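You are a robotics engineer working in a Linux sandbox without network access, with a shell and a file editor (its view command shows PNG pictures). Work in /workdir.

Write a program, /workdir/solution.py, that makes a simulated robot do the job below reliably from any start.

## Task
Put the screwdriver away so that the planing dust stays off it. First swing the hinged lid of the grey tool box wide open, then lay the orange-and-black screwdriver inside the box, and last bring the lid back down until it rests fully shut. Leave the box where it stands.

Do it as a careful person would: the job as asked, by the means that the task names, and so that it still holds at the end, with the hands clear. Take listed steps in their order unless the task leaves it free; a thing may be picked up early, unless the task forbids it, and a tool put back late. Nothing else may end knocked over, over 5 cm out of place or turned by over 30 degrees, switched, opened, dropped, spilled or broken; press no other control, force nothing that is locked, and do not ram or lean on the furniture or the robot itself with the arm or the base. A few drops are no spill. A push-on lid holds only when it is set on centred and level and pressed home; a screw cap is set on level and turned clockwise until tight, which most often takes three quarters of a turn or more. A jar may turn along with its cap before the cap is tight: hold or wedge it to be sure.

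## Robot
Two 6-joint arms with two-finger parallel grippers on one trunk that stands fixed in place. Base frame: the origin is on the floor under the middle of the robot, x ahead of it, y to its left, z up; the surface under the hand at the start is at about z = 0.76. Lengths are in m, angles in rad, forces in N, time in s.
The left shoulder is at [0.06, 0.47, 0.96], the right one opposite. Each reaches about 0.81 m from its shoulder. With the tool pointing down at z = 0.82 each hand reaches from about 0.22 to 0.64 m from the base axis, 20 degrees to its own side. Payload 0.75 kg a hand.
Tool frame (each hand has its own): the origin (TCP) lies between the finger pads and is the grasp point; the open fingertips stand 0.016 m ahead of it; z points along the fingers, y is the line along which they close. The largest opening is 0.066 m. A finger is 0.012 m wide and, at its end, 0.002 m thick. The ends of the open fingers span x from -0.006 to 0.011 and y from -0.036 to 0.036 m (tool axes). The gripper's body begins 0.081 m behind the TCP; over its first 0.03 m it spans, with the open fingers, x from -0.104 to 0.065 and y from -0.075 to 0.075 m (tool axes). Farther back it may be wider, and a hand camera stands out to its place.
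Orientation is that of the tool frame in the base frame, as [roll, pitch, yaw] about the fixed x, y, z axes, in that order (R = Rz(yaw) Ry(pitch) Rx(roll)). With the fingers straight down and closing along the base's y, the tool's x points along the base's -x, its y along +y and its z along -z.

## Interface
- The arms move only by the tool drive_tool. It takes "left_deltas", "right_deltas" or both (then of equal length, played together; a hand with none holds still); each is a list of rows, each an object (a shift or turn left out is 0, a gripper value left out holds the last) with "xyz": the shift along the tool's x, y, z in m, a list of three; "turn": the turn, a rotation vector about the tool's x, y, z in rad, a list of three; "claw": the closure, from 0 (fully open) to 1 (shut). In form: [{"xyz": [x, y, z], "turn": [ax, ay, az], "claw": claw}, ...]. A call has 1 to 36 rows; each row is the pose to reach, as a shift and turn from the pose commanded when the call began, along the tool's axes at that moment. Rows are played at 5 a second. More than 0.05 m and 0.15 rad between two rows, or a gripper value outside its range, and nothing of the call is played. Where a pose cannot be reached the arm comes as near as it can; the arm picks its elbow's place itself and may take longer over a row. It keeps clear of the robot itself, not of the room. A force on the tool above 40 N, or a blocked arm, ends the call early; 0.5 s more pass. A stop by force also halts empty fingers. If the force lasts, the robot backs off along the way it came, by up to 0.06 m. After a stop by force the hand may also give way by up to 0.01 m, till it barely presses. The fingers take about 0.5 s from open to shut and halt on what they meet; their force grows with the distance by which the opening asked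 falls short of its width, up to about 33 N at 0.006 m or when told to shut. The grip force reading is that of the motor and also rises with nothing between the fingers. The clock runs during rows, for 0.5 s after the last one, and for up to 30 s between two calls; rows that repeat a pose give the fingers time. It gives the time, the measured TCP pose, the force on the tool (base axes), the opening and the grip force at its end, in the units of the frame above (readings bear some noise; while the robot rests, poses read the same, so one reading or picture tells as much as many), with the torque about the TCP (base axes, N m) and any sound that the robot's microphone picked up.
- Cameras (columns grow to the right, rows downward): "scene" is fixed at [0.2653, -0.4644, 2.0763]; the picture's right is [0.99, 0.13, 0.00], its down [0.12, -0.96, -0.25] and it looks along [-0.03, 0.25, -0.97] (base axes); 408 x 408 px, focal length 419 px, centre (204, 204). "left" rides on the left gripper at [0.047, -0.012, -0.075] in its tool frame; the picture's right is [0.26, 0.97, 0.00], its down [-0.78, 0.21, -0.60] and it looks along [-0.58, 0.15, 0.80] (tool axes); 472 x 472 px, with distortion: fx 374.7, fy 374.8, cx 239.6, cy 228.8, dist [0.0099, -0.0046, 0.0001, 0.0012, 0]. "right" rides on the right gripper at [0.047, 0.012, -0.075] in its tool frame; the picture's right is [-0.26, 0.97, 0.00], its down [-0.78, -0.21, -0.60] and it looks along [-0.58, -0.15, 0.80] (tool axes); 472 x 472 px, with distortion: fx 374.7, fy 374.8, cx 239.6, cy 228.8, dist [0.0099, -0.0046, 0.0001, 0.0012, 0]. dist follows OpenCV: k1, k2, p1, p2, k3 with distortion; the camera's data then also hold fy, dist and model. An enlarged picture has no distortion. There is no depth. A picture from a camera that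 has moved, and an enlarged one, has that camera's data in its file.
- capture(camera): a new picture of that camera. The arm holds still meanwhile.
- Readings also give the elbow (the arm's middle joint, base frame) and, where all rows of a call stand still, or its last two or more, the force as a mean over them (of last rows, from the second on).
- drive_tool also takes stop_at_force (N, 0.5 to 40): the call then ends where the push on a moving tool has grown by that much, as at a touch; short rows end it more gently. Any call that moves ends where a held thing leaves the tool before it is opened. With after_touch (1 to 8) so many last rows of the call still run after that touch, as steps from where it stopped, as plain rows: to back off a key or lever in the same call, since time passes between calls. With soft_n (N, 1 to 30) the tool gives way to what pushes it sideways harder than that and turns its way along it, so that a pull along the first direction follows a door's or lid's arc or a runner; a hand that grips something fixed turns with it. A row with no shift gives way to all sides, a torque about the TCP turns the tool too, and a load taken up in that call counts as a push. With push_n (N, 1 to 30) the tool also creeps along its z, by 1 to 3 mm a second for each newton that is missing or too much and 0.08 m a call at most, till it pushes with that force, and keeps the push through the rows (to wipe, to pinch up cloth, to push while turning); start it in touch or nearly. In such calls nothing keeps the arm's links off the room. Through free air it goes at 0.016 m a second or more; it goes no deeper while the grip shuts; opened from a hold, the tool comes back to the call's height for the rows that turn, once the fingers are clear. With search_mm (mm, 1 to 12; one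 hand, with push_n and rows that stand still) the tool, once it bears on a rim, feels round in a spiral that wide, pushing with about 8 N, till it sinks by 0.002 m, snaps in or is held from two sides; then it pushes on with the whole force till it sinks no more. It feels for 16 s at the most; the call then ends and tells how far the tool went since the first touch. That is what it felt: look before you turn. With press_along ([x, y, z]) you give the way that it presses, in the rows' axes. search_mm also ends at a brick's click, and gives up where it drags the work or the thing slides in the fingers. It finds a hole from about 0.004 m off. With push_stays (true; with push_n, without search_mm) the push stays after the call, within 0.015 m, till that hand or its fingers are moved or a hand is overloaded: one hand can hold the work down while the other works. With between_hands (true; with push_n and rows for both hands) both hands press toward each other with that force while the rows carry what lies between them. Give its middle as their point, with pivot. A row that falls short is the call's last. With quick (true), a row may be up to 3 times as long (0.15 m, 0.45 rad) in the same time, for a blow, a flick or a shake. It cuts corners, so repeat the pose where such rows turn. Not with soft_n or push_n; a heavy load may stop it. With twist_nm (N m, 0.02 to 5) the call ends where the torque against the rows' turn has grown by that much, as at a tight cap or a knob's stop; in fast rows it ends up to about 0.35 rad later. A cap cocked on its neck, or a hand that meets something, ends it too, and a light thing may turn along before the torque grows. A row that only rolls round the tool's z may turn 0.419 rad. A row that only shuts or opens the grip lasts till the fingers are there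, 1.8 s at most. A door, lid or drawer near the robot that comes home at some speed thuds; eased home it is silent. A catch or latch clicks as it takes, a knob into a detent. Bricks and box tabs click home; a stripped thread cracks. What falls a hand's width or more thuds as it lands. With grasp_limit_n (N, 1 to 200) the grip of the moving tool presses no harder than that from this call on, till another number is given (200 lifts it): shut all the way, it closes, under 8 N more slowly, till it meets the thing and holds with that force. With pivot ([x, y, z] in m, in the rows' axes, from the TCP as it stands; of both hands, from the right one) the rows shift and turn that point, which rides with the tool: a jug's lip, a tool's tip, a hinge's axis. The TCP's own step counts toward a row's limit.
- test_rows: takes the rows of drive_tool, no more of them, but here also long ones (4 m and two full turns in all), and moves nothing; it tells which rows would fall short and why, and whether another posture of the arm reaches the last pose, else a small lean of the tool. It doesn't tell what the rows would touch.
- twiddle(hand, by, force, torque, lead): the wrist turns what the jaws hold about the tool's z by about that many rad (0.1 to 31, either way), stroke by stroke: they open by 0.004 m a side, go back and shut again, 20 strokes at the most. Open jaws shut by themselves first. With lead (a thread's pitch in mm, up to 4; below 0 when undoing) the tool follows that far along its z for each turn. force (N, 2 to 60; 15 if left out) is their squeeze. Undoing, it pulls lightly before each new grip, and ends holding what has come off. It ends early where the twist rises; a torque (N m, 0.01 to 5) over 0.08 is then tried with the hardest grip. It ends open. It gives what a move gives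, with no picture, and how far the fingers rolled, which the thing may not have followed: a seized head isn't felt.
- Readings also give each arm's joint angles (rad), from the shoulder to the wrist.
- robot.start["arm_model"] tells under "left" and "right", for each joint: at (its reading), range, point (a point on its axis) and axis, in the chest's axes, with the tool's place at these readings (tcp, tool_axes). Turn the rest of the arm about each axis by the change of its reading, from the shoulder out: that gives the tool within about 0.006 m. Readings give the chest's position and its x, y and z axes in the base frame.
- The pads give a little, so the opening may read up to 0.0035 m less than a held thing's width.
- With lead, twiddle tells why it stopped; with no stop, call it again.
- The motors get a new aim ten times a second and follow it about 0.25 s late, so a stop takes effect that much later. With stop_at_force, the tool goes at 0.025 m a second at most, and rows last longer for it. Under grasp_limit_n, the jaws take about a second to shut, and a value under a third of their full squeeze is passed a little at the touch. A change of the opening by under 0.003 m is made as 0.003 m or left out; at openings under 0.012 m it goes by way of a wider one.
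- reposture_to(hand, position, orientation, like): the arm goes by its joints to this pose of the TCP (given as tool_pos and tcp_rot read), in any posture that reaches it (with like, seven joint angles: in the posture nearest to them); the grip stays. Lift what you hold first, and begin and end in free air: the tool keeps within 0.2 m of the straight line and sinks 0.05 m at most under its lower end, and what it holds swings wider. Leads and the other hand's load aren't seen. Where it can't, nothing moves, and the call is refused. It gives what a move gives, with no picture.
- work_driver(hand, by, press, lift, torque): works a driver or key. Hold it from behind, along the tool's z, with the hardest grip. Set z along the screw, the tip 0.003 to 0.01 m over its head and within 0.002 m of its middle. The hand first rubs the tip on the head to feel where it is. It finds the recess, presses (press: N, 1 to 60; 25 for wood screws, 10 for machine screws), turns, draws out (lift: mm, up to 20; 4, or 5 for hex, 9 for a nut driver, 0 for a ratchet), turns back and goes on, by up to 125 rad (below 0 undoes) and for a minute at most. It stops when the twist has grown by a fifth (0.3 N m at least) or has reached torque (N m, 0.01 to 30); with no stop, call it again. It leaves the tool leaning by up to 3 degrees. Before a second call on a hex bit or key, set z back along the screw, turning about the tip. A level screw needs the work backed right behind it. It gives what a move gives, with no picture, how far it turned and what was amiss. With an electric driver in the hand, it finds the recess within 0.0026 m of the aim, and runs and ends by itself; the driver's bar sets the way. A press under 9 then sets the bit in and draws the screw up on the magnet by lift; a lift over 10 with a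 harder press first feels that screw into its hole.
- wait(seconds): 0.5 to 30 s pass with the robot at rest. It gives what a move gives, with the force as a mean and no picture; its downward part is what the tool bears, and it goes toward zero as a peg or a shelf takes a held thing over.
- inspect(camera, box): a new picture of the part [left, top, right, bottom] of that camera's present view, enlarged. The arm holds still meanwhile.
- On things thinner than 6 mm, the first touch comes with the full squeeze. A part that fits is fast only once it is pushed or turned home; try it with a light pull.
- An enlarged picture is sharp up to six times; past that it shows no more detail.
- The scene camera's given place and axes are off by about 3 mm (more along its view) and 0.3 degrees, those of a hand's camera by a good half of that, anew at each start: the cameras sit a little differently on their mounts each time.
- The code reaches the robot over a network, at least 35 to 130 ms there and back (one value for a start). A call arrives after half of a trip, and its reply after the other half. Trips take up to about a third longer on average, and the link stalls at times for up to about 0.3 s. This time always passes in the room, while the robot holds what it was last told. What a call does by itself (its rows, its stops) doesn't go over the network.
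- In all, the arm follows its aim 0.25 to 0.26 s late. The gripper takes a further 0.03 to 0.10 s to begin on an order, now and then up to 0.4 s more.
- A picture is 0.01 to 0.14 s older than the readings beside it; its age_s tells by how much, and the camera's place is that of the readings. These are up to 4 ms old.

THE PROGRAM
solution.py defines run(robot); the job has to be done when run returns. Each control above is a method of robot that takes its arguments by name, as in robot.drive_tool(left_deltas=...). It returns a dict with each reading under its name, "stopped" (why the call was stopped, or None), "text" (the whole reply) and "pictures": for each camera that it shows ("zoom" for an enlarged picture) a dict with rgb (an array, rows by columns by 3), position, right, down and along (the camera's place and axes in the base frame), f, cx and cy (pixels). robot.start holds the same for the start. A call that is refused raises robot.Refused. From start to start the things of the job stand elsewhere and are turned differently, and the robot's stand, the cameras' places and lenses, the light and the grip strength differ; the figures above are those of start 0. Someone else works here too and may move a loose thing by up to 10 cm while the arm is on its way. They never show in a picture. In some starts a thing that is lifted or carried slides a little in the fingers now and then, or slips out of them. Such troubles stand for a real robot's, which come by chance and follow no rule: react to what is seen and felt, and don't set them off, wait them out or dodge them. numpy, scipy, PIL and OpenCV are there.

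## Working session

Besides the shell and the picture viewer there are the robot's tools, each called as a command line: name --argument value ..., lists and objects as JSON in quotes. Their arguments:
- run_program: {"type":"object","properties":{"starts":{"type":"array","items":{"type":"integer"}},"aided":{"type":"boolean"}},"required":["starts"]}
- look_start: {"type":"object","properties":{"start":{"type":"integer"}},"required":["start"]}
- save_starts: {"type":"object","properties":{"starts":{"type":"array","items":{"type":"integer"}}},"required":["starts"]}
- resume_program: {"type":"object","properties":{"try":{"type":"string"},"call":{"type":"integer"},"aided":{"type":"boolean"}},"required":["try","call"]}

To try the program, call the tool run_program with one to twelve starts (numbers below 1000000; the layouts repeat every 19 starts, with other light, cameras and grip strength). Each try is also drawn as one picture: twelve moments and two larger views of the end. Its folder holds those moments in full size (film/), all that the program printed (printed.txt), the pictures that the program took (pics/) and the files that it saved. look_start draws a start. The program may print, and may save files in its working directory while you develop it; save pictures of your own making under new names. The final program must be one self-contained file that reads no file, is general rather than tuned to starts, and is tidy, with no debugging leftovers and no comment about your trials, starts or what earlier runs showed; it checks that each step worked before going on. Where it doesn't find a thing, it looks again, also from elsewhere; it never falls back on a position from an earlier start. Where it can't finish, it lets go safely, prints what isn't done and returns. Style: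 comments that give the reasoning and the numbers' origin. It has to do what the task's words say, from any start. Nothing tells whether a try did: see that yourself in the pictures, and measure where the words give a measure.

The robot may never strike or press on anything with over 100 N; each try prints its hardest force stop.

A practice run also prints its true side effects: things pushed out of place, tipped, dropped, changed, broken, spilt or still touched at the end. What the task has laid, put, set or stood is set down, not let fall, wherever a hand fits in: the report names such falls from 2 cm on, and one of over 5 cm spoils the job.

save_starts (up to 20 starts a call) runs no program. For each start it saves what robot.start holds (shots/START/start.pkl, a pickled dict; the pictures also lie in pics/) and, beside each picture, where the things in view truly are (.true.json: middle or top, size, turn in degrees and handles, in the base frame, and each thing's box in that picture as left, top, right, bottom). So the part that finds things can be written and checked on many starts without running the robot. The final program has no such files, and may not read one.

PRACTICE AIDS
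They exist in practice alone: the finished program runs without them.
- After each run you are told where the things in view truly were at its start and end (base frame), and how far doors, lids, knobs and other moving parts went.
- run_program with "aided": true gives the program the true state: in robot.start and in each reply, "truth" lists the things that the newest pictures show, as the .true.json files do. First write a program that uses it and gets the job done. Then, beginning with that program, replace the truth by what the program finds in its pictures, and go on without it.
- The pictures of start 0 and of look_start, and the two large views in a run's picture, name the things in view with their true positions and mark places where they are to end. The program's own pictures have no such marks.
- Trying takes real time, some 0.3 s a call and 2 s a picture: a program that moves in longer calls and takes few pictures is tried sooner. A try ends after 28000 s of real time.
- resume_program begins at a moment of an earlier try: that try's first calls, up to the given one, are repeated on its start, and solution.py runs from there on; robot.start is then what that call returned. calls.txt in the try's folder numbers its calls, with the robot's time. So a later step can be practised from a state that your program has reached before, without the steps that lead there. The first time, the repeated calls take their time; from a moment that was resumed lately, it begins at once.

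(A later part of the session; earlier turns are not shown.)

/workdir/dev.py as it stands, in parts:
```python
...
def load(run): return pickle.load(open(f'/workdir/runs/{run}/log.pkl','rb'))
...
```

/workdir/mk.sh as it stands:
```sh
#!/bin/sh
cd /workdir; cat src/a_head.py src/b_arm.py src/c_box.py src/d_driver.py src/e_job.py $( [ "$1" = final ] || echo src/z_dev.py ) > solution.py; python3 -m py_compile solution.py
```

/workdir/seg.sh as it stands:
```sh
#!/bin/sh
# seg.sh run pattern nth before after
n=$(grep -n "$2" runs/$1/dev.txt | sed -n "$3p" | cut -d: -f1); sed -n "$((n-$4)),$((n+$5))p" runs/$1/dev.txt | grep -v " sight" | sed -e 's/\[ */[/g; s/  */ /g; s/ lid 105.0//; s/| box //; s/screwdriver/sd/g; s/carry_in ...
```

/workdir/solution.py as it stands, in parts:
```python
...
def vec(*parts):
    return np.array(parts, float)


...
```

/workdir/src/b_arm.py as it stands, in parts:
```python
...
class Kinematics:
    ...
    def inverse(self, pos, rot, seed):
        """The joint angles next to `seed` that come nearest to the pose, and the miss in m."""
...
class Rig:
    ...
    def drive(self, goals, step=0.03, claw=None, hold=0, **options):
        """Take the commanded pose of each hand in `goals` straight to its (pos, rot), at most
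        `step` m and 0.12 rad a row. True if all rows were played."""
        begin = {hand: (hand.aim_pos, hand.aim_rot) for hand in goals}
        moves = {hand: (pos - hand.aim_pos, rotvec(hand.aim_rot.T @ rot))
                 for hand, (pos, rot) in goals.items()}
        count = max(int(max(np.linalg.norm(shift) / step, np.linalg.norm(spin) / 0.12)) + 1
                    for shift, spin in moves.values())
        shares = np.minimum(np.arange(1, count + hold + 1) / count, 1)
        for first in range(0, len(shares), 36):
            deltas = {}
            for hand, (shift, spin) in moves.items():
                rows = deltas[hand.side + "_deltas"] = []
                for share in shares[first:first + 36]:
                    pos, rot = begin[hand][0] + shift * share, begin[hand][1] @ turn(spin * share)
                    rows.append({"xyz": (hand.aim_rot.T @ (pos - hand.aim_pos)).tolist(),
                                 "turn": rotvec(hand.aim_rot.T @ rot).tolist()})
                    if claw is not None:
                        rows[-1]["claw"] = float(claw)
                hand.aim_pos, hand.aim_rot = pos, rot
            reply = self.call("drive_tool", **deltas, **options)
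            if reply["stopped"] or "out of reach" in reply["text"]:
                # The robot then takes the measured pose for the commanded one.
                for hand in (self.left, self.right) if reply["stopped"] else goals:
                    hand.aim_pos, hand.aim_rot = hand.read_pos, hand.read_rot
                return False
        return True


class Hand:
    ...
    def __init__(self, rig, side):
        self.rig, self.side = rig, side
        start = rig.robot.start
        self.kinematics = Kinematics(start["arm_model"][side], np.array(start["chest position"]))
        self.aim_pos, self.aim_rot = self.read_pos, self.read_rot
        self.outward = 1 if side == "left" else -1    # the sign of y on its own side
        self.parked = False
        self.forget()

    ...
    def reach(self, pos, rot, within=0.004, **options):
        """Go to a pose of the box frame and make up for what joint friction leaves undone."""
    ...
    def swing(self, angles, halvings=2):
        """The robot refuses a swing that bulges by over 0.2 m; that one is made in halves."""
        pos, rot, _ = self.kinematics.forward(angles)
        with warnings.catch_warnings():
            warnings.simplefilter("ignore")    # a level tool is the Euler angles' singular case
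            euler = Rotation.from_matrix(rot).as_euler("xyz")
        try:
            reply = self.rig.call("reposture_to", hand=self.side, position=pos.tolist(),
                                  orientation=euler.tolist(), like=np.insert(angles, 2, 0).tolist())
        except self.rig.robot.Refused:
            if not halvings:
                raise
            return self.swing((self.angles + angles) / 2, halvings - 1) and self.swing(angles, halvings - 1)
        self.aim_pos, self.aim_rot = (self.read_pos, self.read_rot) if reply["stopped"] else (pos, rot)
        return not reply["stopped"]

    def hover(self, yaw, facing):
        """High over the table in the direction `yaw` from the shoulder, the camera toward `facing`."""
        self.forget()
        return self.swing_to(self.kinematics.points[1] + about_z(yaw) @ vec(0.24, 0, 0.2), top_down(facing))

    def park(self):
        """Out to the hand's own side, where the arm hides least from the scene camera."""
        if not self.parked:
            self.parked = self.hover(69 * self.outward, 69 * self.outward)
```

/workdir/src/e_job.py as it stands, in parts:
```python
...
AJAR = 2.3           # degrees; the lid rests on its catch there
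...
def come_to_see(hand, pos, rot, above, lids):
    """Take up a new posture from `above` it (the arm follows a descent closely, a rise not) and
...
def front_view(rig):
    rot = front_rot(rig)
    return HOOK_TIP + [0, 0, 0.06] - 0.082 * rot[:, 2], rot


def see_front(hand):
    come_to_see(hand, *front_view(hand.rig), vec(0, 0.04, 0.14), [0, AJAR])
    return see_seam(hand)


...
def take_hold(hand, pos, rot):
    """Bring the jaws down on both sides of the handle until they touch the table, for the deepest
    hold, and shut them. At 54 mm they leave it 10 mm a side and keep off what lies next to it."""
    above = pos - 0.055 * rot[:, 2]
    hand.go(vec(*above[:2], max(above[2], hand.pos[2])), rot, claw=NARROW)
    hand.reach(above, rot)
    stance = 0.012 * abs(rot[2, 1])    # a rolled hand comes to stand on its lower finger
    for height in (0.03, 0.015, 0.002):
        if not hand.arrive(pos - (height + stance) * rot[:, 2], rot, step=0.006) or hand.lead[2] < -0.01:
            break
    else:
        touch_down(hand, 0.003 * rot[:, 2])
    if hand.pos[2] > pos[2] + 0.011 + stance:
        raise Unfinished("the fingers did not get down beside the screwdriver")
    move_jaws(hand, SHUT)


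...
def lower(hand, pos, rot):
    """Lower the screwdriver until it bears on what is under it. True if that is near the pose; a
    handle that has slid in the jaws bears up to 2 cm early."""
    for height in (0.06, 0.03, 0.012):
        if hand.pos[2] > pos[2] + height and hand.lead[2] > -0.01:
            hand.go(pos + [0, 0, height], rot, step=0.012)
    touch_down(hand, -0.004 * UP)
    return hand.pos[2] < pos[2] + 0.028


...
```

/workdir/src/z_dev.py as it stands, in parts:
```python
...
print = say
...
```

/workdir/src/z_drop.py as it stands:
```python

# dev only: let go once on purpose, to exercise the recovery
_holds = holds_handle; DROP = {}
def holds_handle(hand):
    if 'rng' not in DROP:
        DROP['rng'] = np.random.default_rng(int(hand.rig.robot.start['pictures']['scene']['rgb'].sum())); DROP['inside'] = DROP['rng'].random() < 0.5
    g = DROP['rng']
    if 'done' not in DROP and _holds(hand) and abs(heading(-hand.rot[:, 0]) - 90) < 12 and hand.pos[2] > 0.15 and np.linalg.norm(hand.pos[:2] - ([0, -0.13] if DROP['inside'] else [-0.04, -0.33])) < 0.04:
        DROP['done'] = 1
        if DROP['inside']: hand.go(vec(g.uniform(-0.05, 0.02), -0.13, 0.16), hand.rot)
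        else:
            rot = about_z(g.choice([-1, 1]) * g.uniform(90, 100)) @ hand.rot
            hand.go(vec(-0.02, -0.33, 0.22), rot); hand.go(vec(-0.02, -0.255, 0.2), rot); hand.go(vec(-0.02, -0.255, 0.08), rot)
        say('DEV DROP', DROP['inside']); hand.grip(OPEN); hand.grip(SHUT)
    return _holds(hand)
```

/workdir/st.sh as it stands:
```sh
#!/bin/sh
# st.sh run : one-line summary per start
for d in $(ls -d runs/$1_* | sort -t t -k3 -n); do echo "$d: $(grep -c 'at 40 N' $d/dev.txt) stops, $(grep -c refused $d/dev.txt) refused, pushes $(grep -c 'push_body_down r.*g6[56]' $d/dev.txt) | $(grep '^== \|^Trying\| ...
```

```bash
cd /workdir; ./st.sh 061; ./seg.sh 061_start124 "Trying" 1 40 40 190
```

```text
runs/061_start112: 0 stops, 0 refused, pushes 1 | open [0.425, -0.012] -92.0 put_back [0.434, -0.019] -85.0 stow [0.421, -0.01] -92.0 shut [0.421, -0.01] -92.0 
runs/061_start118: 0 stops, 0 refused, pushes 1 | open [0.355, 0.154] -84.0 put_back [0.367, 0.16] -82.0 stow [0.349, 0.155] -83.0 shut [0.35, 0.156] -83.0 
runs/061_start124: 0 stops, 0 refused, pushes 0 | open [0.394, 0.015] -87.0 stow [0.4, 0.017] -87.0  the fingers did not get down beside the screwdriver. stow [0.4, 0.017] -87.0 shut [0.4, 0.017] -87.0 
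runs/061_start129: 0 stops, 0 refused, pushes 1 | open [0.323, 0.171] -86.0 put_back [0.334, 0.186] -85.0 stow [0.32, 0.169] -86.0 shut [0.319, 0.169] -86.0 
runs/061_start134: 0 stops, 0 refused, pushes 1 | open [0.333, 0.064] -81.0 put_back [0.343, 0.066] -79.0 stow [0.325, 0.065] -80.0  the handle slipped. stow [0.325, 0.065] -80.0 shut [0.325, 0.065] -80.0 
runs/061_start137: 0 stops, 0 refused, pushes 2 | open [0.355, 0.154] -84.0 stow [0.362, 0.158] -83.0 shut [0.36, 0.157] -83.0 
runs/061_start148: 0 stops, 0 refused, pushes 1 | open [0.323, 0.171] -86.0 put_back [0.329, 0.183] -86.0 stow [0.321, 0.174] -85.0 shut [0.32, 0.173] -85.0 
runs/061_start150: 0 stops, 0 refused, pushes 0 | open [0.425, -0.012] -92.0 stow [0.43, -0.013] -91.0 shut [0.43, -0.013] -91.0 
68 withdraw r [70 -340 298] p8 lag [-6 0 17] F [16 1 -4] g0.0 [0.4, 0.017] -87 t0
69 withdraw r [70 -341 298] p8 lag [-6 0 17] F [14 1 -3] g0.0 [0.4, 0.017] -87 t0
70 swing r [-284 -702 390] p88 lag [334 381 -76] F [2 -2 -8] g0.0 [0.4, 0.017] -87 t0
71 withdraw l [-104 364 205] p12 lag [3 1 3] F [-8 -7 4] g66.0 [0.4, 0.017] -87 t0
72 withdraw l [-102 366 275] p11 lag [2 -1 8] F [2 0 -11] g66.0 [0.4, 0.017] -87 t0
73 swing l [-209 690 390] p88 lag [123 -328 -123] F [2 2 -7] g66.0 [0.4, 0.017] -87 t0
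 .. 74 box_in_photo 29/0.43 56/0.73 (([0.4032, 0.0189]), np.float64(3.5), 104)
== stow_sd call 74 t 105 box [0.4, 0.017] -87.0
75 swing r [-23 -333 296] p89 lag [-255 -379 104] F [-13 -6 -6] g0.0 [0.4, 0.017] -87 t0
76 come_to_see r [0 -201 240] p89 lag [3 4 5] F [-13 -11 -3] g66.0 [0.4, 0.017] -87 t0 sd [52 -285 15] y173 t0
78 look_into_box r [0 -148 192] p89 lag [2 5 5] F [-13 -13 -2] g66.0 [0.4, 0.017] -87 t0 sd [52 -285 15] y173 t0
 .. 80 sd_from_hand None
81 withdraw r [3 -142 275] p89 lag [-1 0 10] F [-14 -15 -8] g66.0 [0.4, 0.017] -87 t0 sd [52 -285 15] y173 t0
82 withdraw r [3 -326 269] p88 lag [-1 -3 16] F [16 8 5] g66.0 [0.4, 0.017] -87 t0 sd [52 -285 15] y173 t0
83 swing r [-298 -701 394] p89 lag [276 382 -115] F [6 -13 7] g66.0 [0.4, 0.017] -87 t0
 .. 85 sd_from_above (([58.5, -282.2, 15.4]), 169, False)
 .. 85 plan_hold (0, 15, -15)
86 swing r [58 -286 255] p69 lag [-333 -431 145] F [-19 -6 -5] g66.0 [0.4, 0.017] -87 t0
87 close_in r [156 -343 194] p68 lag [19 -7 11] F [7 1 0] g66.0 [0.4, 0.017] -87 t0 sd [52 -285 15] y173 t0
 !! 87 right hand out of reach, : row 5 (row 5: the arm is stretched; short by 0.02 m and 0.0 rad)
 .. 88 sd_from_hand (([2.7, -297.7, 2.3]), 170, False)
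 .. 88 plan_hold (0, 3, -12)
89 close_in r [103 -358 201] p78 lag [-3 1 -1] F [8 1 -1] g66.0 [0.4, 0.017] -87 t0 sd [52 -285 15] y173 t0
 .. 90 sd_from_hand (([42.8, -295. , 8.3]), 175, False)
 .. 90 plan_hold (0, 6, -9)
91 close_in r [148 -335 217] p80 lag [-1 1 -13] F [-26 -7 -8] g66.0 [0.4, 0.017] -87 t0 sd [52 -285 15] y173 t0
 .. 92 sd_from_hand (([36.4, -303.4, 11.8]), 172, False)
 .. 92 plan_hold (0, 0, -9)
93 close_in r [84 -330 108] p82 lag [-1 3 5] F [20 5 -4] g66.0 [0.4, 0.017] -87 t0 sd [52 -285 15] y173 t0
 .. 94 sd_from_hand (([42.5, -292.8, 11.2]), 174, False)
 .. 94 plan_hold (0, 3, -12)
95 close_in r [88 -309 88] p77 lag [-6 3 -15] F [4 -1 7] g66.0 [0.4, 0.017] -87 t0 sd [52 -285 15] y173 t0
 .. 96 sd_from_hand (([44.1, -289.9, 11.7]), 174, False)
 .. 96 plan_hold (0, 6, -12)
97 take_hold r [49 -302 68] p76 lag [-6 2 5] F [17 5 -7] g54.0 [0.4, 0.017] -87 t0 sd [52 -285 15] y173 t0
98 take_hold r [46 -302 71] p77 lag [-3 1 5] F [18 6 -5] g54.0 [0.4, 0.017] -87 t0 sd [52 -285 15] y173 t0
99 arrive r [53 -297 66] p77 lag [-8 0 -13] F [3 0 6] g54.0 [0.4, 0.017] -87 t0 sd [52 -285 15] y173 t0
Trying to lay the sd in the box: the fingers did not get down beside the sd.
100 withdraw r [46 -297 259] p76 lag [-1 0 7] F [0 0 -8] g54.0 [0.4, 0.017] -87 t0
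101 withdraw r [47 -327 265] p76 lag [-3 -3 2] F [19 6 2] g54.0 [0.4, 0.017] -87 t0
102 swing r [-297 -701 394] p89 lag [319 392 -127] F [6 -12 7] g54.0 [0.4, 0.017] -87 t0
 .. 103 box_in_photo 29/0.44 56/0.73 (([0.4031, 0.019 ]), np.float64(3.5), 104)
== stow_sd call 103 t 143 box [0.4, 0.017] -87.0
104 swing r [-22 -333 296] p89 lag [-255 -379 104] F [-13 -7 -6] g54.0 [0.4, 0.017] -87 t0
105 come_to_see r [-3 -201 240] p90 lag [5 5 4] F [-13 -10 -3] g66.0 [0.4, 0.017] -87 t0 sd [53 -285 15] y173 t0
107 look_into_box r [1 -146 192] p89 lag [4 5 4] F [-13 -13 -2] g66.0 [0.4, 0.017] -87 t0 sd [53 -285 15] y173 t0
 .. 109 sd_from_hand None
110 withdraw r [2 -141 275] p89 lag [1 1 10] F [-15 -15 -8] g66.0 [0.4, 0.017] -87 t0 sd [53 -285 15] y173 t0
111 withdraw r [4 -328 269] p88 lag [0 -2 15] F [17 8 4] g66.0 [0.4, 0.017] -87 t0 sd [53 -285 15] y173 t0
112 swing r [-297 -701 394] p89 lag [277 382 -115] F [5 -11 8] g66.0 [0.4, 0.017] -87 t0
113 swing r [-168 -603 395] p89 lag [-126 -101 5] F [10 -7 9] g66.0 [0.4, 0.017] -87 t0
114 sd_from_around r [-168 -603 394] p89 lag [-4 3 6] F [8 -6 6] g66.0 [0.4, 0.017] -87 t0 sd [53 -285 15] y173 t0
 .. 115 sd_from_hand (([7.7, -281.4, 5.4]), 171, False)
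 .. 115 plan_hold (-10, 18, -18)
116 swing r [6 -287 246] p65 lag [-158 -323 154] F [-12 -4 -2] g66.0 [0.4, 0.017] -87 t0
117 close_in r [112 -374 182] p64 lag [3 -1 5] F [-23 0 -2] g66.0 [0.4, 0.017] -87 t0 sd [53 -285 15] y173 t0
 .. 118 sd_from_hand (([36.2, -296. , 13.3]), 174, False)
 .. 118 plan_hold (0, 6, -9)
119 close_in r [90 -324 107] p78 lag [3 3 22] F [21 6 -3] g66.0 [0.4, 0.017] -87 t0 sd [53 -285 15] y173 t0
 .. 120 sd_from_hand (([43.4, -293.5, 13. ]), 174, False)
 .. 120 plan_hold (0, 3, -12)
121 close_in r [82 -312 71] p78 lag [5 6 21] F [19 5 -6] g66.0 [0.4, 0.017] -87 t0 sd [53 -285 15] y173 t0
 .. 122 sd_from_hand (([44.4, -289.1, 11.4]), 174, False)
 .. 122 plan_hold (0, 6, -12)
123 take_hold r [51 -300 72] p77 lag [3 3 20] F [17 5 -6] g54.0 [0.4, 0.017] -87 t0 sd [53 -285 15] y173 t0
124 take_hold r [48 -300 73] p77 lag [5 1 17] F [6 4 -6] g54.0 [0.4, 0.017] -87 t0 sd [53 -285 15] y173 t0
125 arrive r [52 -299 63] p77 lag [1 2 1] F [4 0 6] g54.0 [0.4, 0.017] -87 t0 sd [53 -285 15] y173 t0
126 arrive r [46 -293 33] p76 lag [1 1 2] F [2 -1 5] g54.0 [0.4, 0.017] -87 t0 sd [53 -285 15] y173 t0
127 arrive r [46 -292 22] p77 lag [0 2 0] F [4 0 10] g54.0 [0.4, 0.017] -87 t0 sd [53 -285 15] y173 t0
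128 touch_down r [46 -292 22] p77 lag [0 3 -2] F [3 -1 14] g54.0 [0.4, 0.017] -87 t0 sd [53 -285 15] y173 t0
129 move_jaws r [46 -292 22] p77 lag [0 3 3] F [3 0 7] g54.0 [0.4, 0.017] -87 t0 sd [53 -285 15] y173 t0
130 move_jaws r [45 -291 21] p77 lag [0 2 3] F [-1 -1 3] g31.6 [0.4, 0.017] -87 t0 sd [50 -290 15] y169 t1
131 arrive r [37 -286 66] p73 lag [9 5 25] F [-2 -1 -10] g31.6 [0.4, 0.017] -87 t0 sd [40 -290 54] y169 t3
132 arrive r [55 -281 218] p73 lag [1 1 27] F [1 1 -10] g31.6 [0.4, 0.017] -87 t0 sd [57 -282 207] y170 t2
133 arrive r [-37 -329 233] p86 lag [-2 -1 14] F [15 5 0] g31.6 [0.4, 0.017] -87 t0 sd [-37 -330 219] y145 t13
134 arrive r [-42 -331 222] p86 lag [0 0 12] F [15 7 1] g31.6 [0.4, 0.017] -87 t0 sd [-44 -334 209] y89 t12
```

```bash
cd /workdir; ./seg.sh 061_start134 "Trying" 1 22 50 190
```

```text
135 swing r [-27 -455 261] p90 lag [-238 -303 139] F [0 -1 6] g65.9 [0.325, 0.065] -80 t0
136 close_in r [2 -363 217] p89 lag [1 5 3] F [-12 -6 -2] g65.9 [0.325, 0.065] -80 t0 sd [-31 -452 15] y-98 t0
 .. 137 sd_from_hand (([-45.2, -431.1, 11.6]), -113, False)
 .. 137 plan_hold (0, 0, 0)
138 close_in r [-25 -379 130] p89 lag [2 -1 0] F [3 2 5] g65.9 [0.325, 0.065] -80 t0 sd [-31 -452 15] y-98 t0
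 .. 139 sd_from_hand (([-44.2, -441.6, 13.1]), -115, False)
 .. 139 plan_hold (0, 0, 0)
140 close_in r [-27 -404 74] p90 lag [1 -2 -1] F [2 1 7] g65.9 [0.325, 0.065] -80 t0 sd [-31 -452 15] y-98 t0
 .. 141 sd_from_hand (([-40.2, -446.7, 14.5]), -115, False)
 .. 141 plan_hold (0, 0, 0)
142 take_hold r [-44 -448 65] p88 lag [5 -1 8] F [13 5 -5] g54.0 [0.325, 0.065] -80 t0 sd [-31 -452 15] y-98 t0
143 take_hold r [-41 -448 74] p90 lag [5 1 9] F [10 2 -8] g54.0 [0.325, 0.065] -80 t0 sd [-31 -452 15] y-98 t0
144 arrive r [-35 -446 60] p88 lag [1 0 -1] F [2 -1 7] g54.0 [0.325, 0.065] -80 t0 sd [-31 -452 15] y-98 t0
145 arrive r [-40 -447 34] p89 lag [0 0 0] F [3 2 6] g54.0 [0.325, 0.065] -80 t0 sd [-31 -452 15] y-98 t0
146 arrive r [-42 -447 20] p90 lag [2 2 1] F [-6 0 6] g54.0 [0.325, 0.065] -80 t0 sd [-32 -451 15] y-96 t0
147 touch_down r [-41 -447 18] p90 lag [1 1 0] F [-1 0 7] g54.0 [0.325, 0.065] -80 t0 sd [-32 -451 15] y-96 t0
148 touch_down r [-41 -447 17] p90 lag [1 1 -1] F [-2 -2 12] g54.2 [0.325, 0.065] -80 t0 sd [-32 -451 15] y-96 t0
149 move_jaws r [-41 -447 17] p90 lag [1 1 3] F [2 0 0] g54.0 [0.325, 0.065] -80 t0 sd [-32 -451 15] y-96 t0
150 move_jaws r [-42 -447 17] p90 lag [2 1 3] F [4 2 0] g31.9 [0.325, 0.065] -80 t0 sd [-43 -449 16] y-91 t18
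151 arrive r [-40 -457 70] p87 lag [8 3 14] F [0 0 -12] g31.9 [0.325, 0.065] -80 t0 sd [-48 -452 66] y-92 t17
152 arrive r [-32 -456 169] p86 lag [7 3 65] F [-4 -1 -3] g0.0 [0.325, 0.065] -80 t0 sd [54 -487 16] y-128 t7
 !! 152 stopped in row 6 (right hand): the held thing left the tool; the commanded pose is now the measured one
Trying to lay the sd in the box: the handle slipped.
153 withdraw r [-30 -456 271] p86 lag [-2 0 9] F [3 1 -8] g0.0 [0.325, 0.065] -80 t0
154 withdraw r [-30 -456 272] p86 lag [-2 0 8] F [2 0 -8] g0.0 [0.325, 0.065] -80 t0
155 swing r [-312 -717 391] p88 lag [221 313 -115] F [2 -3 -8] g0.0 [0.325, 0.065] -80 t0
 .. 156 box_in_photo 31/0.54 61/0.76 (([0.3324, 0.0621]), np.float64(9.9), 104)
== stow_sd call 156 t 204 box [0.325, 0.065] -80.0
157 swing r [-22 -333 296] p89 lag [-222 -424 104] F [-10 -7 -4] g0.0 [0.325, 0.065] -80 t0
158 come_to_see r [-2 -202 236] p90 lag [3 5 8] F [-10 -12 -4] g65.7 [0.325, 0.065] -80 t0 sd [55 -488 16] y-128 t5
160 look_into_box r [2 -147 197] p90 lag [0 7 3] F [-11 -15 -3] g65.7 [0.325, 0.065] -80 t0 sd [55 -488 16] y-128 t5
 .. 162 sd_from_hand None
163 withdraw r [4 -144 277] p89 lag [-1 3 6] F [-12 -17 -8] g65.7 [0.325, 0.065] -80 t0 sd [55 -488 16] y-128 t5
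164 withdraw r [7 -324 270] p89 lag [-3 -4 14] F [15 10 4] g65.7 [0.325, 0.065] -80 t0 sd [55 -488 16] y-128 t5
165 swing r [-311 -718 394] p89 lag [232 446 -115] F [5 -12 8] g65.7 [0.325, 0.065] -80 t0
166 swing r [-176 -633 395] p89 lag [-123 -102 5] F [-1 -1 -3] g65.7 [0.325, 0.065] -80 t0
167 sd_from_around r [-175 -633 395] p89 lag [-1 2 5] F [-1 -1 -3] g65.7 [0.325, 0.065] -80 t0 sd [55 -488 16] y-128 t5
 .. 168 sd_from_hand (([89.6, -481.6, 31.1]), -141, False)
 .. 168 plan_hold (0, 0, 0)
169 swing r [86 -483 271] p89 lag [-233 -191 129] F [-16 -3 -5] g65.7 [0.325, 0.065] -80 t0
170 close_in r [167 -415 234] p90 lag [3 -1 7] F [-24 -7 -7] g65.7 [0.325, 0.065] -80 t0 sd [55 -488 16] y-128 t5
 .. 171 sd_from_hand (([46.2, -464.3, 12.5]), -141, False)
 .. 171 plan_hold (0, 0, 0)
172 close_in r [126 -403 202] p88 lag [1 0 23] F [22 8 2] g65.7 [0.325, 0.065] -80 t0 sd [55 -488 16] y-128 t5
 .. 173 sd_from_hand (([42.8, -467. , 12.1]), -143, False)
 .. 173 plan_hold (0, 0, 0)
174 close_in r [80 -434 130] p90 lag [4 -2 20] F [18 6 -3] g65.7 [0.325, 0.065] -80 t0 sd [55 -488 16] y-128 t5
 .. 175 sd_from_hand (([45.8, -475.7, 14.8]), -144, False)
 .. 175 plan_hold (0, 0, 0)
176 close_in r [81 -451 93] p88 lag [1 -4 1] F [2 1 6] g65.7 [0.325, 0.065] -80 t0 sd [55 -488 16] y-128 t5
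 .. 177 sd_from_hand (([48.1, -478.8, 15. ]), -144, False)
 .. 177 plan_hold (0, 0, 0)
178 take_hold r [44 -480 79] p88 lag [4 -2 16] F [15 3 -5] g53.8 [0.325, 0.065] -80 t0 sd [55 -488 16] y-128 t5
179 take_hold r [47 -481 77] p90 lag [5 0 14] F [14 4 -5] g53.8 [0.325, 0.065] -80 t0 sd [55 -488 16] y-128 t5
180 arrive r [53 -481 64] p88 lag [0 1 1] F [2 -1 5] g53.8 [0.325, 0.065] -80 t0 sd [55 -488 16] y-128 t5
181 arrive r [48 -478 36] p90 lag [0 1 0] F [-3 -2 5] g54.0 [0.325, 0.065] -80 t0 sd [54 -487 16] y-127 t6
182 arrive r [47 -478 23] p90 lag [2 1 -1] F [2 0 7] g53.8 [0.325, 0.065] -80 t0 sd [52 -483 15] y-126 t22
183 touch_down r [47 -478 22] p90 lag [2 1 -3] F [-9 -1 11] g53.6 [0.325, 0.065] -80 t0 sd [52 -483 15] y-126 t22
184 move_jaws r [47 -478 22] p90 lag [2 1 3] F [-4 0 5] g53.6 [0.325, 0.065] -80 t0 sd [52 -483 15] y-126 t22
185 move_jaws r [45 -478 22] p90 lag [3 1 3] F [0 0 5] g33.2 [0.325, 0.065] -80 t0 sd [44 -480 15] y-121 t20
186 arrive r [48 -488 69] p87 lag [10 3 20] F [0 0 -11] g32.5 [0.325, 0.065] -80 t0 sd [37 -481 58] y-124 t22
187 arrive r [63 -488 219] p86 lag [2 1 22] F [2 0 -9] g32.5 [0.325, 0.065] -80 t0 sd [51 -482 208] y-126 t24
188 arrive r [-34 -331 230] p89 lag [-4 1 11] F [15 9 1] g32.5 [0.325, 0.065] -80 t0 sd [-41 -327 218] y-92 t22
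189 arrive r [-43 -328 225] p88 lag [-1 0 6] F [4 2 0] g32.5 [0.325, 0.065] -80 t0 sd [-48 -323 212] y6 t25
190 arrive r [-41 -330 223] p89 lag [0 0 2] F [-2 -1 2] g32.5 [0.325, 0.065] -80 t0 sd [-49 -322 211] y103 t25
191 arrive r [0 -137 172] p90 lag [0 3 6] F [-10 -15 -4] g32.5 [0.325, 0.065] -80 t0 sd [-7 -127 159] y103 t23
192 arrive r [0 -99 128] p89 lag [-1 7 8] F [-11 -16 1] g31.7 [0.325, 0.065] -80 t0 sd [-7 -88 116] y102 t21
193 arrive r [2 -93 111] p89 lag [-3 4 6] F [2 2 4] g31.7 [0.325, 0.065] -80 t0 sd [-5 -81 99] y101 t20
194 lower r [-2 -92 87] p89 lag [0 2 3] F [2 2 5] g31.7 [0.325, 0.065] -80 t0 sd [-10 -82 74] y101 t20
195 lower r [-2 -94 54] p90 lag [2 1 2] F [1 3 6] g31.7 [0.325, 0.065] -80 t0 sd [-11 -82 42] y102 t20
196 lower r [0 -94 35] p90 lag [2 0 2] F [-1 0 6] g31.5 [0.325, 0.065] -80 t0 sd [-9 -83 23] y102 t15
```

```bash
cd /workdir; python3 - <<'E'
import pickle,glob
L=pickle.load(open('runs/061_start124/log.pkl','rb'))
print(L[87][2]['text'])
print([k for k in L[87][2]])
print(L[87][1]['right_deltas'][-2:], len(L[87][1]['right_deltas']))
E
grep -h "out of reach" runs/05[3-9]*/dev.txt runs/06*/dev.txt | sed -e 's/^ *!! [0-9]* //' | cut -c1-170 | sed -e 's/row [0-9]*/row N/g; s/0\.[0-9]*/X/g' | sort | uniq -c | sort -rn | head -20
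```

```text
time_s: 126.5
left_tool_pos: [0.1478, 0.6972, 1.1541]
left_tcp_rot: [-3.14, -0.022, -1.943]
left_force: [1.4, 4.1, 0.6]
left_wrist_torque: [-0.01, -0.04, -0.04]
left_finger_gap: 0.066
left_gripper_force: 0.1
left_joint angles: [-1.204, -0.321, 0.0, 1.587, 0.002, 1.899, -0.005]
left_elbow: [0.046, 0.4341, 1.2629]
right_tool_pos: [0.5802, -0.3142, 0.9537]
right_tcp_rot: [-2.867, 0.276, -0.047]
right_force: [7.3, 1.2, 0.1]
right_wrist_torque: [0.01, 0.4, 0.11]
right_finger_gap: 0.066
right_gripper_force: 0.2
right_joint angles: [0.173, 1.044, 0.0, 0.258, 0.365, 2.021, -2.756]
right_elbow: [0.3449, -0.4199, 1.0591]
right hand out of reach, approached as far as the arm can: row 5 (row 5: the arm is stretched; short by 0.02 m and 0.0 rad)
right joints allow a turn about the tool's z of: [5.76, -0.349]
chest position: [0.0001, -0.0, 0.9599]
chest axes: [[1.0, 0.0, 0.0], [0.0, 1.0, 0.0], [0.0, 0.0, 1.0]]
['stopped', 'text', 'time_s', 'left_tool_pos', 'left_tcp_rot', 'left_force', 'left_wrist_torque', 'left_finger_gap', 'left_gripper_force', 'left_joint angles', 'left_elbow', 'right_tool_pos', 'right_tcp_rot', 'right_force', 'right_wrist_torque', 'right_finger_gap', 'right_gripper_force', 'right_joint angles', 'right_elbow', 'right hand out of reach, approached as far as the arm can', "right joints allow a turn about the tool's z of", 'chest position', 'chest axes', 'truth', 'pictures']
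[{'xyz': [0.10598502876908886, 0.04629732866101597, 0.006405267489020297], 'turn': [0.011152341220543814, 0.009461627675840228, -0.015141365746144055], 'claw': 0.0}, {'xyz': [0.1324812859613611, 0.05787166082626997, 0.00800658436127539], 'turn': [0.013940426525679783, 0.011827034594800324, -0.018926707182680063], 'claw': 0.0}] 5
     92 right hand out of reach, approached as far as the arm can: row N (row N: joint 6 at its end (1 is at the shoulder); short by X m and X rad)
     51 right hand out of reach, approached as far as the arm can: row N (row N: the arm is stretched; short by X m and X rad)
     35 right hand out of reach, approached as far as the arm can: row N (row N: the arm would meet the robot's body; short by X m and X rad)
      7 right hand out of reach, approached as far as the arm can: row N (row N: the arm can't take that pose from this posture; short by X m and X rad)
      4 left hand out of reach, approached as far as the arm can: row N (row N: the arm would meet the robot's body; short by X m and X rad)
      2 left hand out of reach, approached as far as the arm can: row N (row N: joint 2 at its end (1 is at the shoulder); short by X m and X rad)
      1 right hand out of reach, approached as far as the arm can: row N (row N: joint 5 at its end (1 is at the shoulder); short by X m and X rad)
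      1 left hand out of reach, approached as far as the arm can: row N (row N: joint 5 at its end (1 is at the shoulder); short by X m and X rad)
```

```bash
cd /workdir; python3 - <<'E'
import pickle,glob,collections,re
C=collections.Counter()
for d in sorted(glob.glob('runs/06[01]_*')):
    try: L=pickle.load(open(d+'/log.pkl','rb'))
    except Exception as e: continue
    for i,(c,kw,r,s) in enumerate(L):
        if 'out of reach' in r['text']:
            l=[x for x in r['text'].split('\n') if 'out of reach' in x][0]
            print(d[5:],i,s['where'],l[:5],l[l.index('(row'):][:110], 'measured' in r['text'])
E
```

```text
060_start134 92 ['withdraw', 'run'] left  (row 1: the arm would meet the robot's body; short by 0.014 m and 0.0 rad) False
060_start134 178 ['close_in', 'stow_screwdriver'] right (row 2: joint 6 at its end (1 is at the shoulder); short by 0.008 m and 0.035 rad) False
060_start134 180 ['close_in', 'stow_screwdriver'] right (row 2: joint 6 at its end (1 is at the shoulder); short by 0.029 m and 0.035 rad) False
060_start134 182 ['close_in', 'stow_screwdriver'] right (row 2: joint 6 at its end (1 is at the shoulder); short by 0.027 m and 0.035 rad) False
060_start134 185 ['straddle', 'stow_screwdriver'] right (row 2: joint 6 at its end (1 is at the shoulder); short by 0.02 m and 0.0 rad) False
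060_start134 186 ['straddle', 'stow_screwdriver'] right (row 3: joint 6 at its end (1 is at the shoulder); short by 0.007 m and 0.017 rad) False
060_start134 187 ['straddle', 'stow_screwdriver'] right (row 3: joint 6 at its end (1 is at the shoulder); short by 0.009 m and 0.017 rad) False
060_start134 188 ['straddle', 'stow_screwdriver'] right (row 3: joint 6 at its end (1 is at the shoulder); short by 0.006 m and 0.017 rad) False
060_start134 211 ['close_in', 'stow_screwdriver'] right (row 3: joint 6 at its end (1 is at the shoulder); short by 0.009 m and 0.0 rad) False
060_start134 215 ['close_in', 'stow_screwdriver'] right (row 3: joint 6 at its end (1 is at the shoulder); short by 0.013 m and 0.017 rad) False
060_start134 218 ['straddle', 'stow_screwdriver'] right (row 1: joint 6 at its end (1 is at the shoulder); short by 0.007 m and 0.035 rad) False
060_start134 219 ['straddle', 'stow_screwdriver'] right (row 2: joint 6 at its end (1 is at the shoulder); short by 0.006 m and 0.017 rad) False
060_start134 220 ['straddle', 'stow_screwdriver'] right (row 3: joint 6 at its end (1 is at the shoulder); short by 0.006 m and 0.017 rad) False
060_start134 225 ['carry_into_box', 'stow_screwdriver'] right (row 2: the arm can't take that pose from this posture; short by 0.019 m and 0.0 rad) False
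060_start134 226 ['carry_into_box', 'stow_screwdriver'] right (row 1: the arm can't take that pose from this posture; short by 0.015 m and 0.0 rad) False
060_start134 227 ['carry_into_box', 'stow_screwdriver'] right (row 1: the arm can't take that pose from this posture; short by 0.017 m and 0.087 rad) False
060_start134 228 ['carry_into_box', 'stow_screwdriver'] right (row 1: the arm can't take that pose from this posture; short by 0.011 m and 0.105 rad) False
060_start134 229 ['carry_into_box', 'stow_screwdriver'] right (row 1: the arm can't take that pose from this posture; short by 0.01 m and 0.105 rad) False
060_start134 230 ['carry_into_box', 'stow_screwdriver'] right (row 1: the arm can't take that pose from this posture; short by 0.012 m and 0.105 rad) False
060_start134 231 ['carry_into_box', 'stow_screwdriver'] right (row 1: the arm can't take that pose from this posture; short by 0.01 m and 0.105 rad) False
060_start134 247 ['come_to_see', 'stow_screwdriver'] right (row 5: the arm is stretched; short by 0.028 m and 0.0 rad) False
060_start134 249 ['look_into_box', 'stow_screwdriver'] right (row 3: the arm is stretched; short by 0.01 m and 0.017 rad) False
060_start134 252 ['withdraw', 'stow_screwdriver'] right (row 1: the arm is stretched; short by 0.022 m and 0.0 rad) False
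060_start134 284 ['carry_into_box', 'stow_screwdriver'] right (row 8: the arm is stretched; short by 0.003 m and 0.0 rad) False
060_start134 285 ['carry_into_box', 'stow_screwdriver'] right (row 1: the arm is stretched; short by 0.015 m and 0.0 rad) False
060_start134 286 ['carry_into_box', 'stow_screwdriver'] right (row 1: the arm is stretched; short by 0.017 m and 0.0 rad) False
060_start134 287 ['carry_into_box', 'stow_screwdriver'] right (row 1: the arm is stretched; short by 0.015 m and 0.0 rad) False
060_start134 288 ['carry_into_box', 'stow_screwdriver'] right (row 1: the arm is stretched; short by 0.018 m and 0.0 rad) False
060_start134 289 ['carry_into_box', 'stow_screwdriver'] right (row 1: the arm is stretched; short by 0.02 m and 0.0 rad) False
060_start134 311 ['come_to_see', 'stow_screwdriver'] right (row 5: the arm is stretched; short by 0.024 m and 0.0 rad) False
060_start134 313 ['look_into_box', 'stow_screwdriver'] right (row 3: the arm is stretched; short by 0.029 m and 0.035 rad) False
060_start134 318 ['withdraw', 'stow_screwdriver'] right (row 1: the arm is stretched; short by 0.027 m and 0.0 rad) False
060_start134 324 ['close_in', 'stow_screwdriver'] right (row 5: the arm is stretched; short by 0.009 m and 0.0 rad) False
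060_start134 343 ['carry_into_box', 'stow_screwdriver'] right (row 9: the arm is stretched; short by 0.019 m and 0.0 rad) False
060_start134 344 ['carry_into_box', 'stow_screwdriver'] right (row 1: the arm is stretched; short by 0.021 m and 0.0 rad) False
060_start134 345 ['carry_into_box', 'stow_screwdriver'] right (row 1: the arm is stretched; short by 0.015 m and 0.0 rad) False
060_start134 346 ['carry_into_box', 'stow_screwdriver'] right (row 1: the arm is stretched; short by 0.016 m and 0.0 rad) False
060_start134 347 ['carry_into_box', 'stow_screwdriver'] right (row 1: the arm is stretched; short by 0.016 m and 0.0 rad) False
060_start134 348 ['carry_into_box', 'stow_screwdriver'] right (row 1: the arm is stretched; short by 0.017 m and 0.017 rad) False
060_start134 369 ['come_to_see', 'stow_screwdriver'] right (row 5: the arm is stretched; short by 0.027 m and 0.0 rad) False
060_start134 371 ['look_into_box', 'stow_screwdriver'] right (row 3: the arm is stretched; short by 0.019 m and 0.017 rad) False
060_start134 374 ['withdraw', 'stow_screwdriver'] right (row 1: the arm is stretched; short by 0.022 m and 0.0 rad) False
060_start134 387 ['close_in', 'stow_screwdriver'] right (row 5: joint 5 at its end (1 is at the shoulder); short by 0.023 m and 0.0 rad) False
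060_start134 406 ['carry_into_box', 'stow_screwdriver'] right (row 9: the arm is stretched; short by 0.019 m and 0.0 rad) False
060_start134 407 ['carry_into_box', 'stow_screwdriver'] right (row 1: the arm is stretched; short by 0.019 m and 0.0 rad) False
060_start134 408 ['carry_into_box', 'stow_screwdriver'] right (row 1: the arm is stretched; short by 0.016 m and 0.0 rad) False
060_start134 409 ['carry_into_box', 'stow_screwdriver'] right (row 1: the arm is stretched; short by 0.015 m and 0.0 rad) False
060_start134 410 ['carry_into_box', 'stow_screwdriver'] right (row 1: the arm is stretched; short by 0.016 m and 0.0 rad) False
060_start134 411 ['carry_into_box', 'stow_screwdriver'] right (row 1: the arm is stretched; short by 0.018 m and 0.017 rad) False
060_start137 102 ['close_in', 'stow_screwdriver'] right (row 5: the arm is stretched; short by 0.022 m and 0.0 rad) False
060_start137 144 ['close_in', 'stow_screwdriver'] right (row 4: the arm is stretched; short by 0.009 m and 0.0 rad) False
060_start137 253 ['carry_into_box', 'stow_screwdriver'] right (row 4: the arm is stretched; short by 0.004 m and 0.0 rad) False
060_start138 180 ['close_in', 'stow_screwdriver'] right (row 4: joint 6 at its end (1 is at the shoulder); short by 0.012 m and 0.017 rad) False
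060_start138 182 ['close_in', 'stow_screwdriver'] right (row 2: joint 6 at its end (1 is at the shoulder); short by 0.028 m and 0.035 rad) False
060_start138 185 ['straddle', 'stow_screwdriver'] right (row 2: joint 6 at its end (1 is at the shoulder); short by 0.023 m and 0.035 rad) False
060_start138 186 ['straddle', 'stow_screwdriver'] right (row 2: joint 6 at its end (1 is at the shoulder); short by 0.007 m and 0.017 rad) False
060_start138 187 ['straddle', 'stow_screwdriver'] right (row 2: joint 6 at its end (1 is at the shoulder); short by 0.007 m and 0.017 rad) False
060_start138 188 ['straddle', 'stow_screwdriver'] right (row 2: joint 6 at its end (1 is at the shoulder); short by 0.006 m and 0.017 rad) False
060_start138 194 ['touch_down', 'straddle'] right (row 2: joint 6 at its end (1 is at the shoulder); short by 0.003 m and 0.017 rad) False
060_start138 213 ['close_in', 'stow_screwdriver'] right (row 4: joint 6 at its end (1 is at the shoulder); short by 0.027 m and 0.017 rad) False
060_start138 215 ['close_in', 'stow_screwdriver'] right (row 1: joint 6 at its end (1 is at the shoulder); short by 0.009 m and 0.017 rad) False
060_start138 218 ['straddle', 'stow_screwdriver'] right (row 2: joint 6 at its end (1 is at the shoulder); short by 0.026 m and 0.017 rad) False
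060_start138 219 ['straddle', 'stow_screwdriver'] right (row 3: joint 6 at its end (1 is at the shoulder); short by 0.008 m and 0.017 rad) False
060_start138 220 ['straddle', 'stow_screwdriver'] right (row 3: joint 6 at its end (1 is at the shoulder); short by 0.007 m and 0.017 rad) False
060_start138 221 ['straddle', 'stow_screwdriver'] right (row 2: joint 6 at its end (1 is at the shoulder); short by 0.008 m and 0.017 rad) False
060_start138 227 ['touch_down', 'straddle'] right (row 1: joint 6 at its end (1 is at the shoulder); short by 0.003 m and 0.017 rad) False
060_start138 247 ['close_in', 'stow_screwdriver'] right (row 4: joint 6 at its end (1 is at the shoulder); short by 0.011 m and 0.087 rad) False
060_start138 249 ['close_in', 'stow_screwdriver'] right (row 4: joint 6 at its end (1 is at the shoulder); short by 0.024 m and 0.035 rad) False
060_start138 251 ['close_in', 'stow_screwdriver'] right (row 1: joint 6 at its end (1 is at the shoulder); short by 0.01 m and 0.017 rad) False
060_start138 254 ['straddle', 'stow_screwdriver'] right (row 2: joint 6 at its end (1 is at the shoulder); short by 0.025 m and 0.017 rad) False
060_start138 255 ['straddle', 'stow_screwdriver'] right (row 2: joint 6 at its end (1 is at the shoulder); short by 0.007 m and 0.017 rad) False
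060_start138 256 ['straddle', 'stow_screwdriver'] right (row 2: joint 6 at its end (1 is at the shoulder); short by 0.007 m and 0.017 rad) False
060_start138 257 ['straddle', 'stow_screwdriver'] right (row 3: joint 6 at its end (1 is at the shoulder); short by 0.008 m and 0.017 rad) False
060_start138 262 ['touch_down', 'straddle'] right (row 2: joint 6 at its end (1 is at the shoulder); short by 0.004 m and 0.017 rad) False
060_start138 281 ['close_in', 'stow_screwdriver'] right (row 4: joint 6 at its end (1 is at the shoulder); short by 0.017 m and 0.017 rad) False
060_start138 283 ['close_in', 'stow_screwdriver'] right (row 1: joint 6 at its end (1 is at the shoulder); short by 0.013 m and 0.017 rad) False
060_start138 286 ['straddle', 'stow_screwdriver'] right (row 2: joint 6 at its end (1 is at the shoulder); short by 0.024 m and 0.017 rad) False
060_start138 287 ['straddle', 'stow_screwdriver'] right (row 2: joint 6 at its end (1 is at the shoulder); short by 0.008 m and 0.017 rad) False
060_start138 288 ['straddle', 'stow_screwdriver'] right (row 2: joint 6 at its end (1 is at the shoulder); short by 0.007 m and 0.017 rad) False
060_start138 289 ['straddle', 'stow_screwdriver'] right (row 2: joint 6 at its end (1 is at the shoulder); short by 0.007 m and 0.017 rad) False
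060_start138 319 ['close_in', 'stow_screwdriver'] right (row 1: joint 6 at its end (1 is at the shoulder); short by 0.024 m and 0.035 rad) False
060_start138 322 ['straddle', 'stow_screwdriver'] right (row 2: joint 6 at its end (1 is at the shoulder); short by 0.027 m and 0.017 rad) False
060_start138 323 ['straddle', 'stow_screwdriver'] right (row 2: joint 6 at its end (1 is at the shoulder); short by 0.006 m and 0.017 rad) False
060_start138 324 ['straddle', 'stow_screwdriver'] right (row 2: joint 6 at its end (1 is at the shoulder); short by 0.006 m and 0.017 rad) False
060_start138 325 ['straddle', 'stow_screwdriver'] right (row 2: joint 6 at its end (1 is at the shoulder); short by 0.007 m and 0.017 rad) False
060_start138 331 ['touch_down', 'straddle'] right (row 1: joint 6 at its end (1 is at the shoulder); short by 0.004 m and 0.017 rad) False
060_start142 216 ['shut_lid', 'run'] left  (row 3: joint 2 at its end (1 is at the shoulder); short by 0.012 m and 0.0 rad) False
061_start124 87 ['close_in', 'stow_screwdriver'] right (row 5: the arm is stretched; short by 0.02 m and 0.0 rad) False
061_start134 94 ['withdraw', 'run'] left  (row 1: the arm would meet the robot's body; short by 0.005 m and 0.0 rad) False
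061_start134 210 ['come_to_see', 'see_end'] left  (row 4: the arm would meet the robot's body; short by 0.01 m and 0.0 rad) False
061_start134 239 ['withdraw', 'shut_lid'] left  (row 1: the arm would meet the robot's body; short by 0.013 m and 0.0 rad) False
```

```bash
cd /workdir; python3 - <<'E'
import re
p='src/b_arm.py'; s=open(p).read()
old='''            if reply["stopped"] or "out of reach" in reply["text"]:
                # The robot then takes the measured pose for the commanded one.
                for hand in (self.left, self.right) if reply["stopped"] else goals:
                    hand.aim_pos, hand.aim_rot = hand.read_pos, hand.read_rot
                return False
'''
new='''            if reply["stopped"] or "out of reach" in reply["text"]:
                # After a stop the robot takes the measured pose for the commanded one; after a row
                # that fell short it keeps the nearest that it can reach, which is close to that.
                for hand in (self.left, self.right) if reply["stopped"] else goals:
                    hand.aim_pos, hand.aim_rot = hand.read_pos, hand.read_rot
                    hand.aim_known = bool(reply["stopped"])
                return False
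'''
assert old in s; s=s.replace(old,new)
old='''        self.outward = 1 if side'''
new='''        self.aim_known = True
        self.outward = 1 if side'''
assert old in s; s=s.replace(old,new)
old='''        self.aim_pos, self.aim_rot = (self.read_pos, self.read_rot) if reply["stopped"] else (pos, rot)
        return not reply["stopped"]
'''
new='''        self.aim_pos, self.aim_rot = (self.read_pos, self.read_rot) if reply["stopped"] else (pos, rot)
        self.aim_known = True
        return not reply["stopped"]

    def restate_aim(self):
        """A touch is told by the command's lead, so that must be known exactly. Unlike rows, a swing
        gives the command outright; this one moves the hand by a centimetre or so."""
        if not self.aim_known:
            with contextlib.suppress(self.rig.robot.Refused):
                self.swing(self.kinematics.inverse(self.aim_pos, self.aim_rot, self.angles)[0], 0)
'''
assert old in s; s=s.replace(old,new)
open(p,'w').write(s)
p='src/e_job.py'; s=open(p).read()
old='''    hand.reach(above, rot)
'''
new='''    hand.restate_aim()
    hand.reach(above, rot)
'''
assert old in s; s=s.replace(old,new)
old='''    for height in (0.06, 0.03, 0.012):
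'''
new='''    hand.restate_aim()
    for height in (0.06, 0.03, 0.012):
'''
assert old in s; s=s.replace(old,new)
old='''    come_to_see(hand, *front_view(hand.rig), vec(0, 0.04, 0.14), [0, AJAR])
'''
new='''    come_to_see(hand, *front_view(hand.rig), vec(0, 0.04, 0.14), [0, AJAR])
    hand.restate_aim()
'''
assert old in s; s=s.replace(old,new)
open(p,'w').write(s)
E
./mk.sh; cat src/z_drop.py >> solution.py; python3 - <<'E'
import numpy as np,pickle,glob
for n in range(100,180):
    f=glob.glob(f'/workdir/shots/{n}/start.pkl')
    if f:
        s=pickle.load(open(f[0],'rb')); g=np.random.default_rng(int(s['pictures']['scene']['rgb'].sum())); print(n,n%19,g.random()<0.5,end='; ')
E
```

```text
100 5 True; 101 6 False; 102 7 True; 103 8 False; 104 9 False; 105 10 False; 106 11 True; 107 12 False; 108 13 True; 109 14 False; 110 15 False; 111 16 False; 112 17 True; 113 18 False; 114 0 True; 115 1 False; 116 2 False; 117 3 True; 118 4 False; 119 5 False; 120 6 False; 121 7 True; 122 8 True; 123 9 False; 124 10 False; 125 11 True; 126 12 False; 127 13 True; 128 14 False; 129 15 True; 130 16 True; 131 17 True; 132 18 True; 133 0 True; 134 1 False; 135 2 True; 136 3 False; 137 4 False; 138 5 False; 139 6 False; 140 7 True; 141 8 False; 142 9 False; 143 10 True; 144 11 False; 145 12 False; 146 13 False; 147 14 True; 148 15 False; 149 16 True; 150 17 False; 151 18 False; 152 0 True; 153 1 False; 154 2 False; 155 3 False; 156 4 False; 157 5 True; 158 6 False; 159 7 True; 160 8 False; 161 9 True; 162 10 True; 163 11 True; 164 12 True; 165 13 False; 166 14 False; 167 15 True; 168 16 True; 169 17 True; 170 18 True; 171 0 False; 172 1 True; 173 2 False; 174 3 True; 175 4 True; 176 5 False; 177 6 True; 178 7 False; 179 8 False; 
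```

```bash
cd /workdir; sed -i "s/DROP\['inside'\] = DROP\['rng'\].random() < 0.5/DROP['rng'].random(); DROP['inside'] = INSIDE/" src/z_drop.py; ./mk.sh; echo "INSIDE = False" >> solution.py; cat src/z_drop.py >> solution.py; tail -16 solution.py | cut -c1-150 | head -8
```

```text
INSIDE = False

# dev only: let go once on purpose, to exercise the recovery
_holds = holds_handle; DROP = {}
def holds_handle(hand):
    if 'rng' not in DROP:
        DROP['rng'] = np.random.default_rng(int(hand.rig.robot.start['pictures']['scene']['rgb'].sum())); DROP['rng'].random(); DROP['inside'] = INSID
    g = DROP['rng']
```

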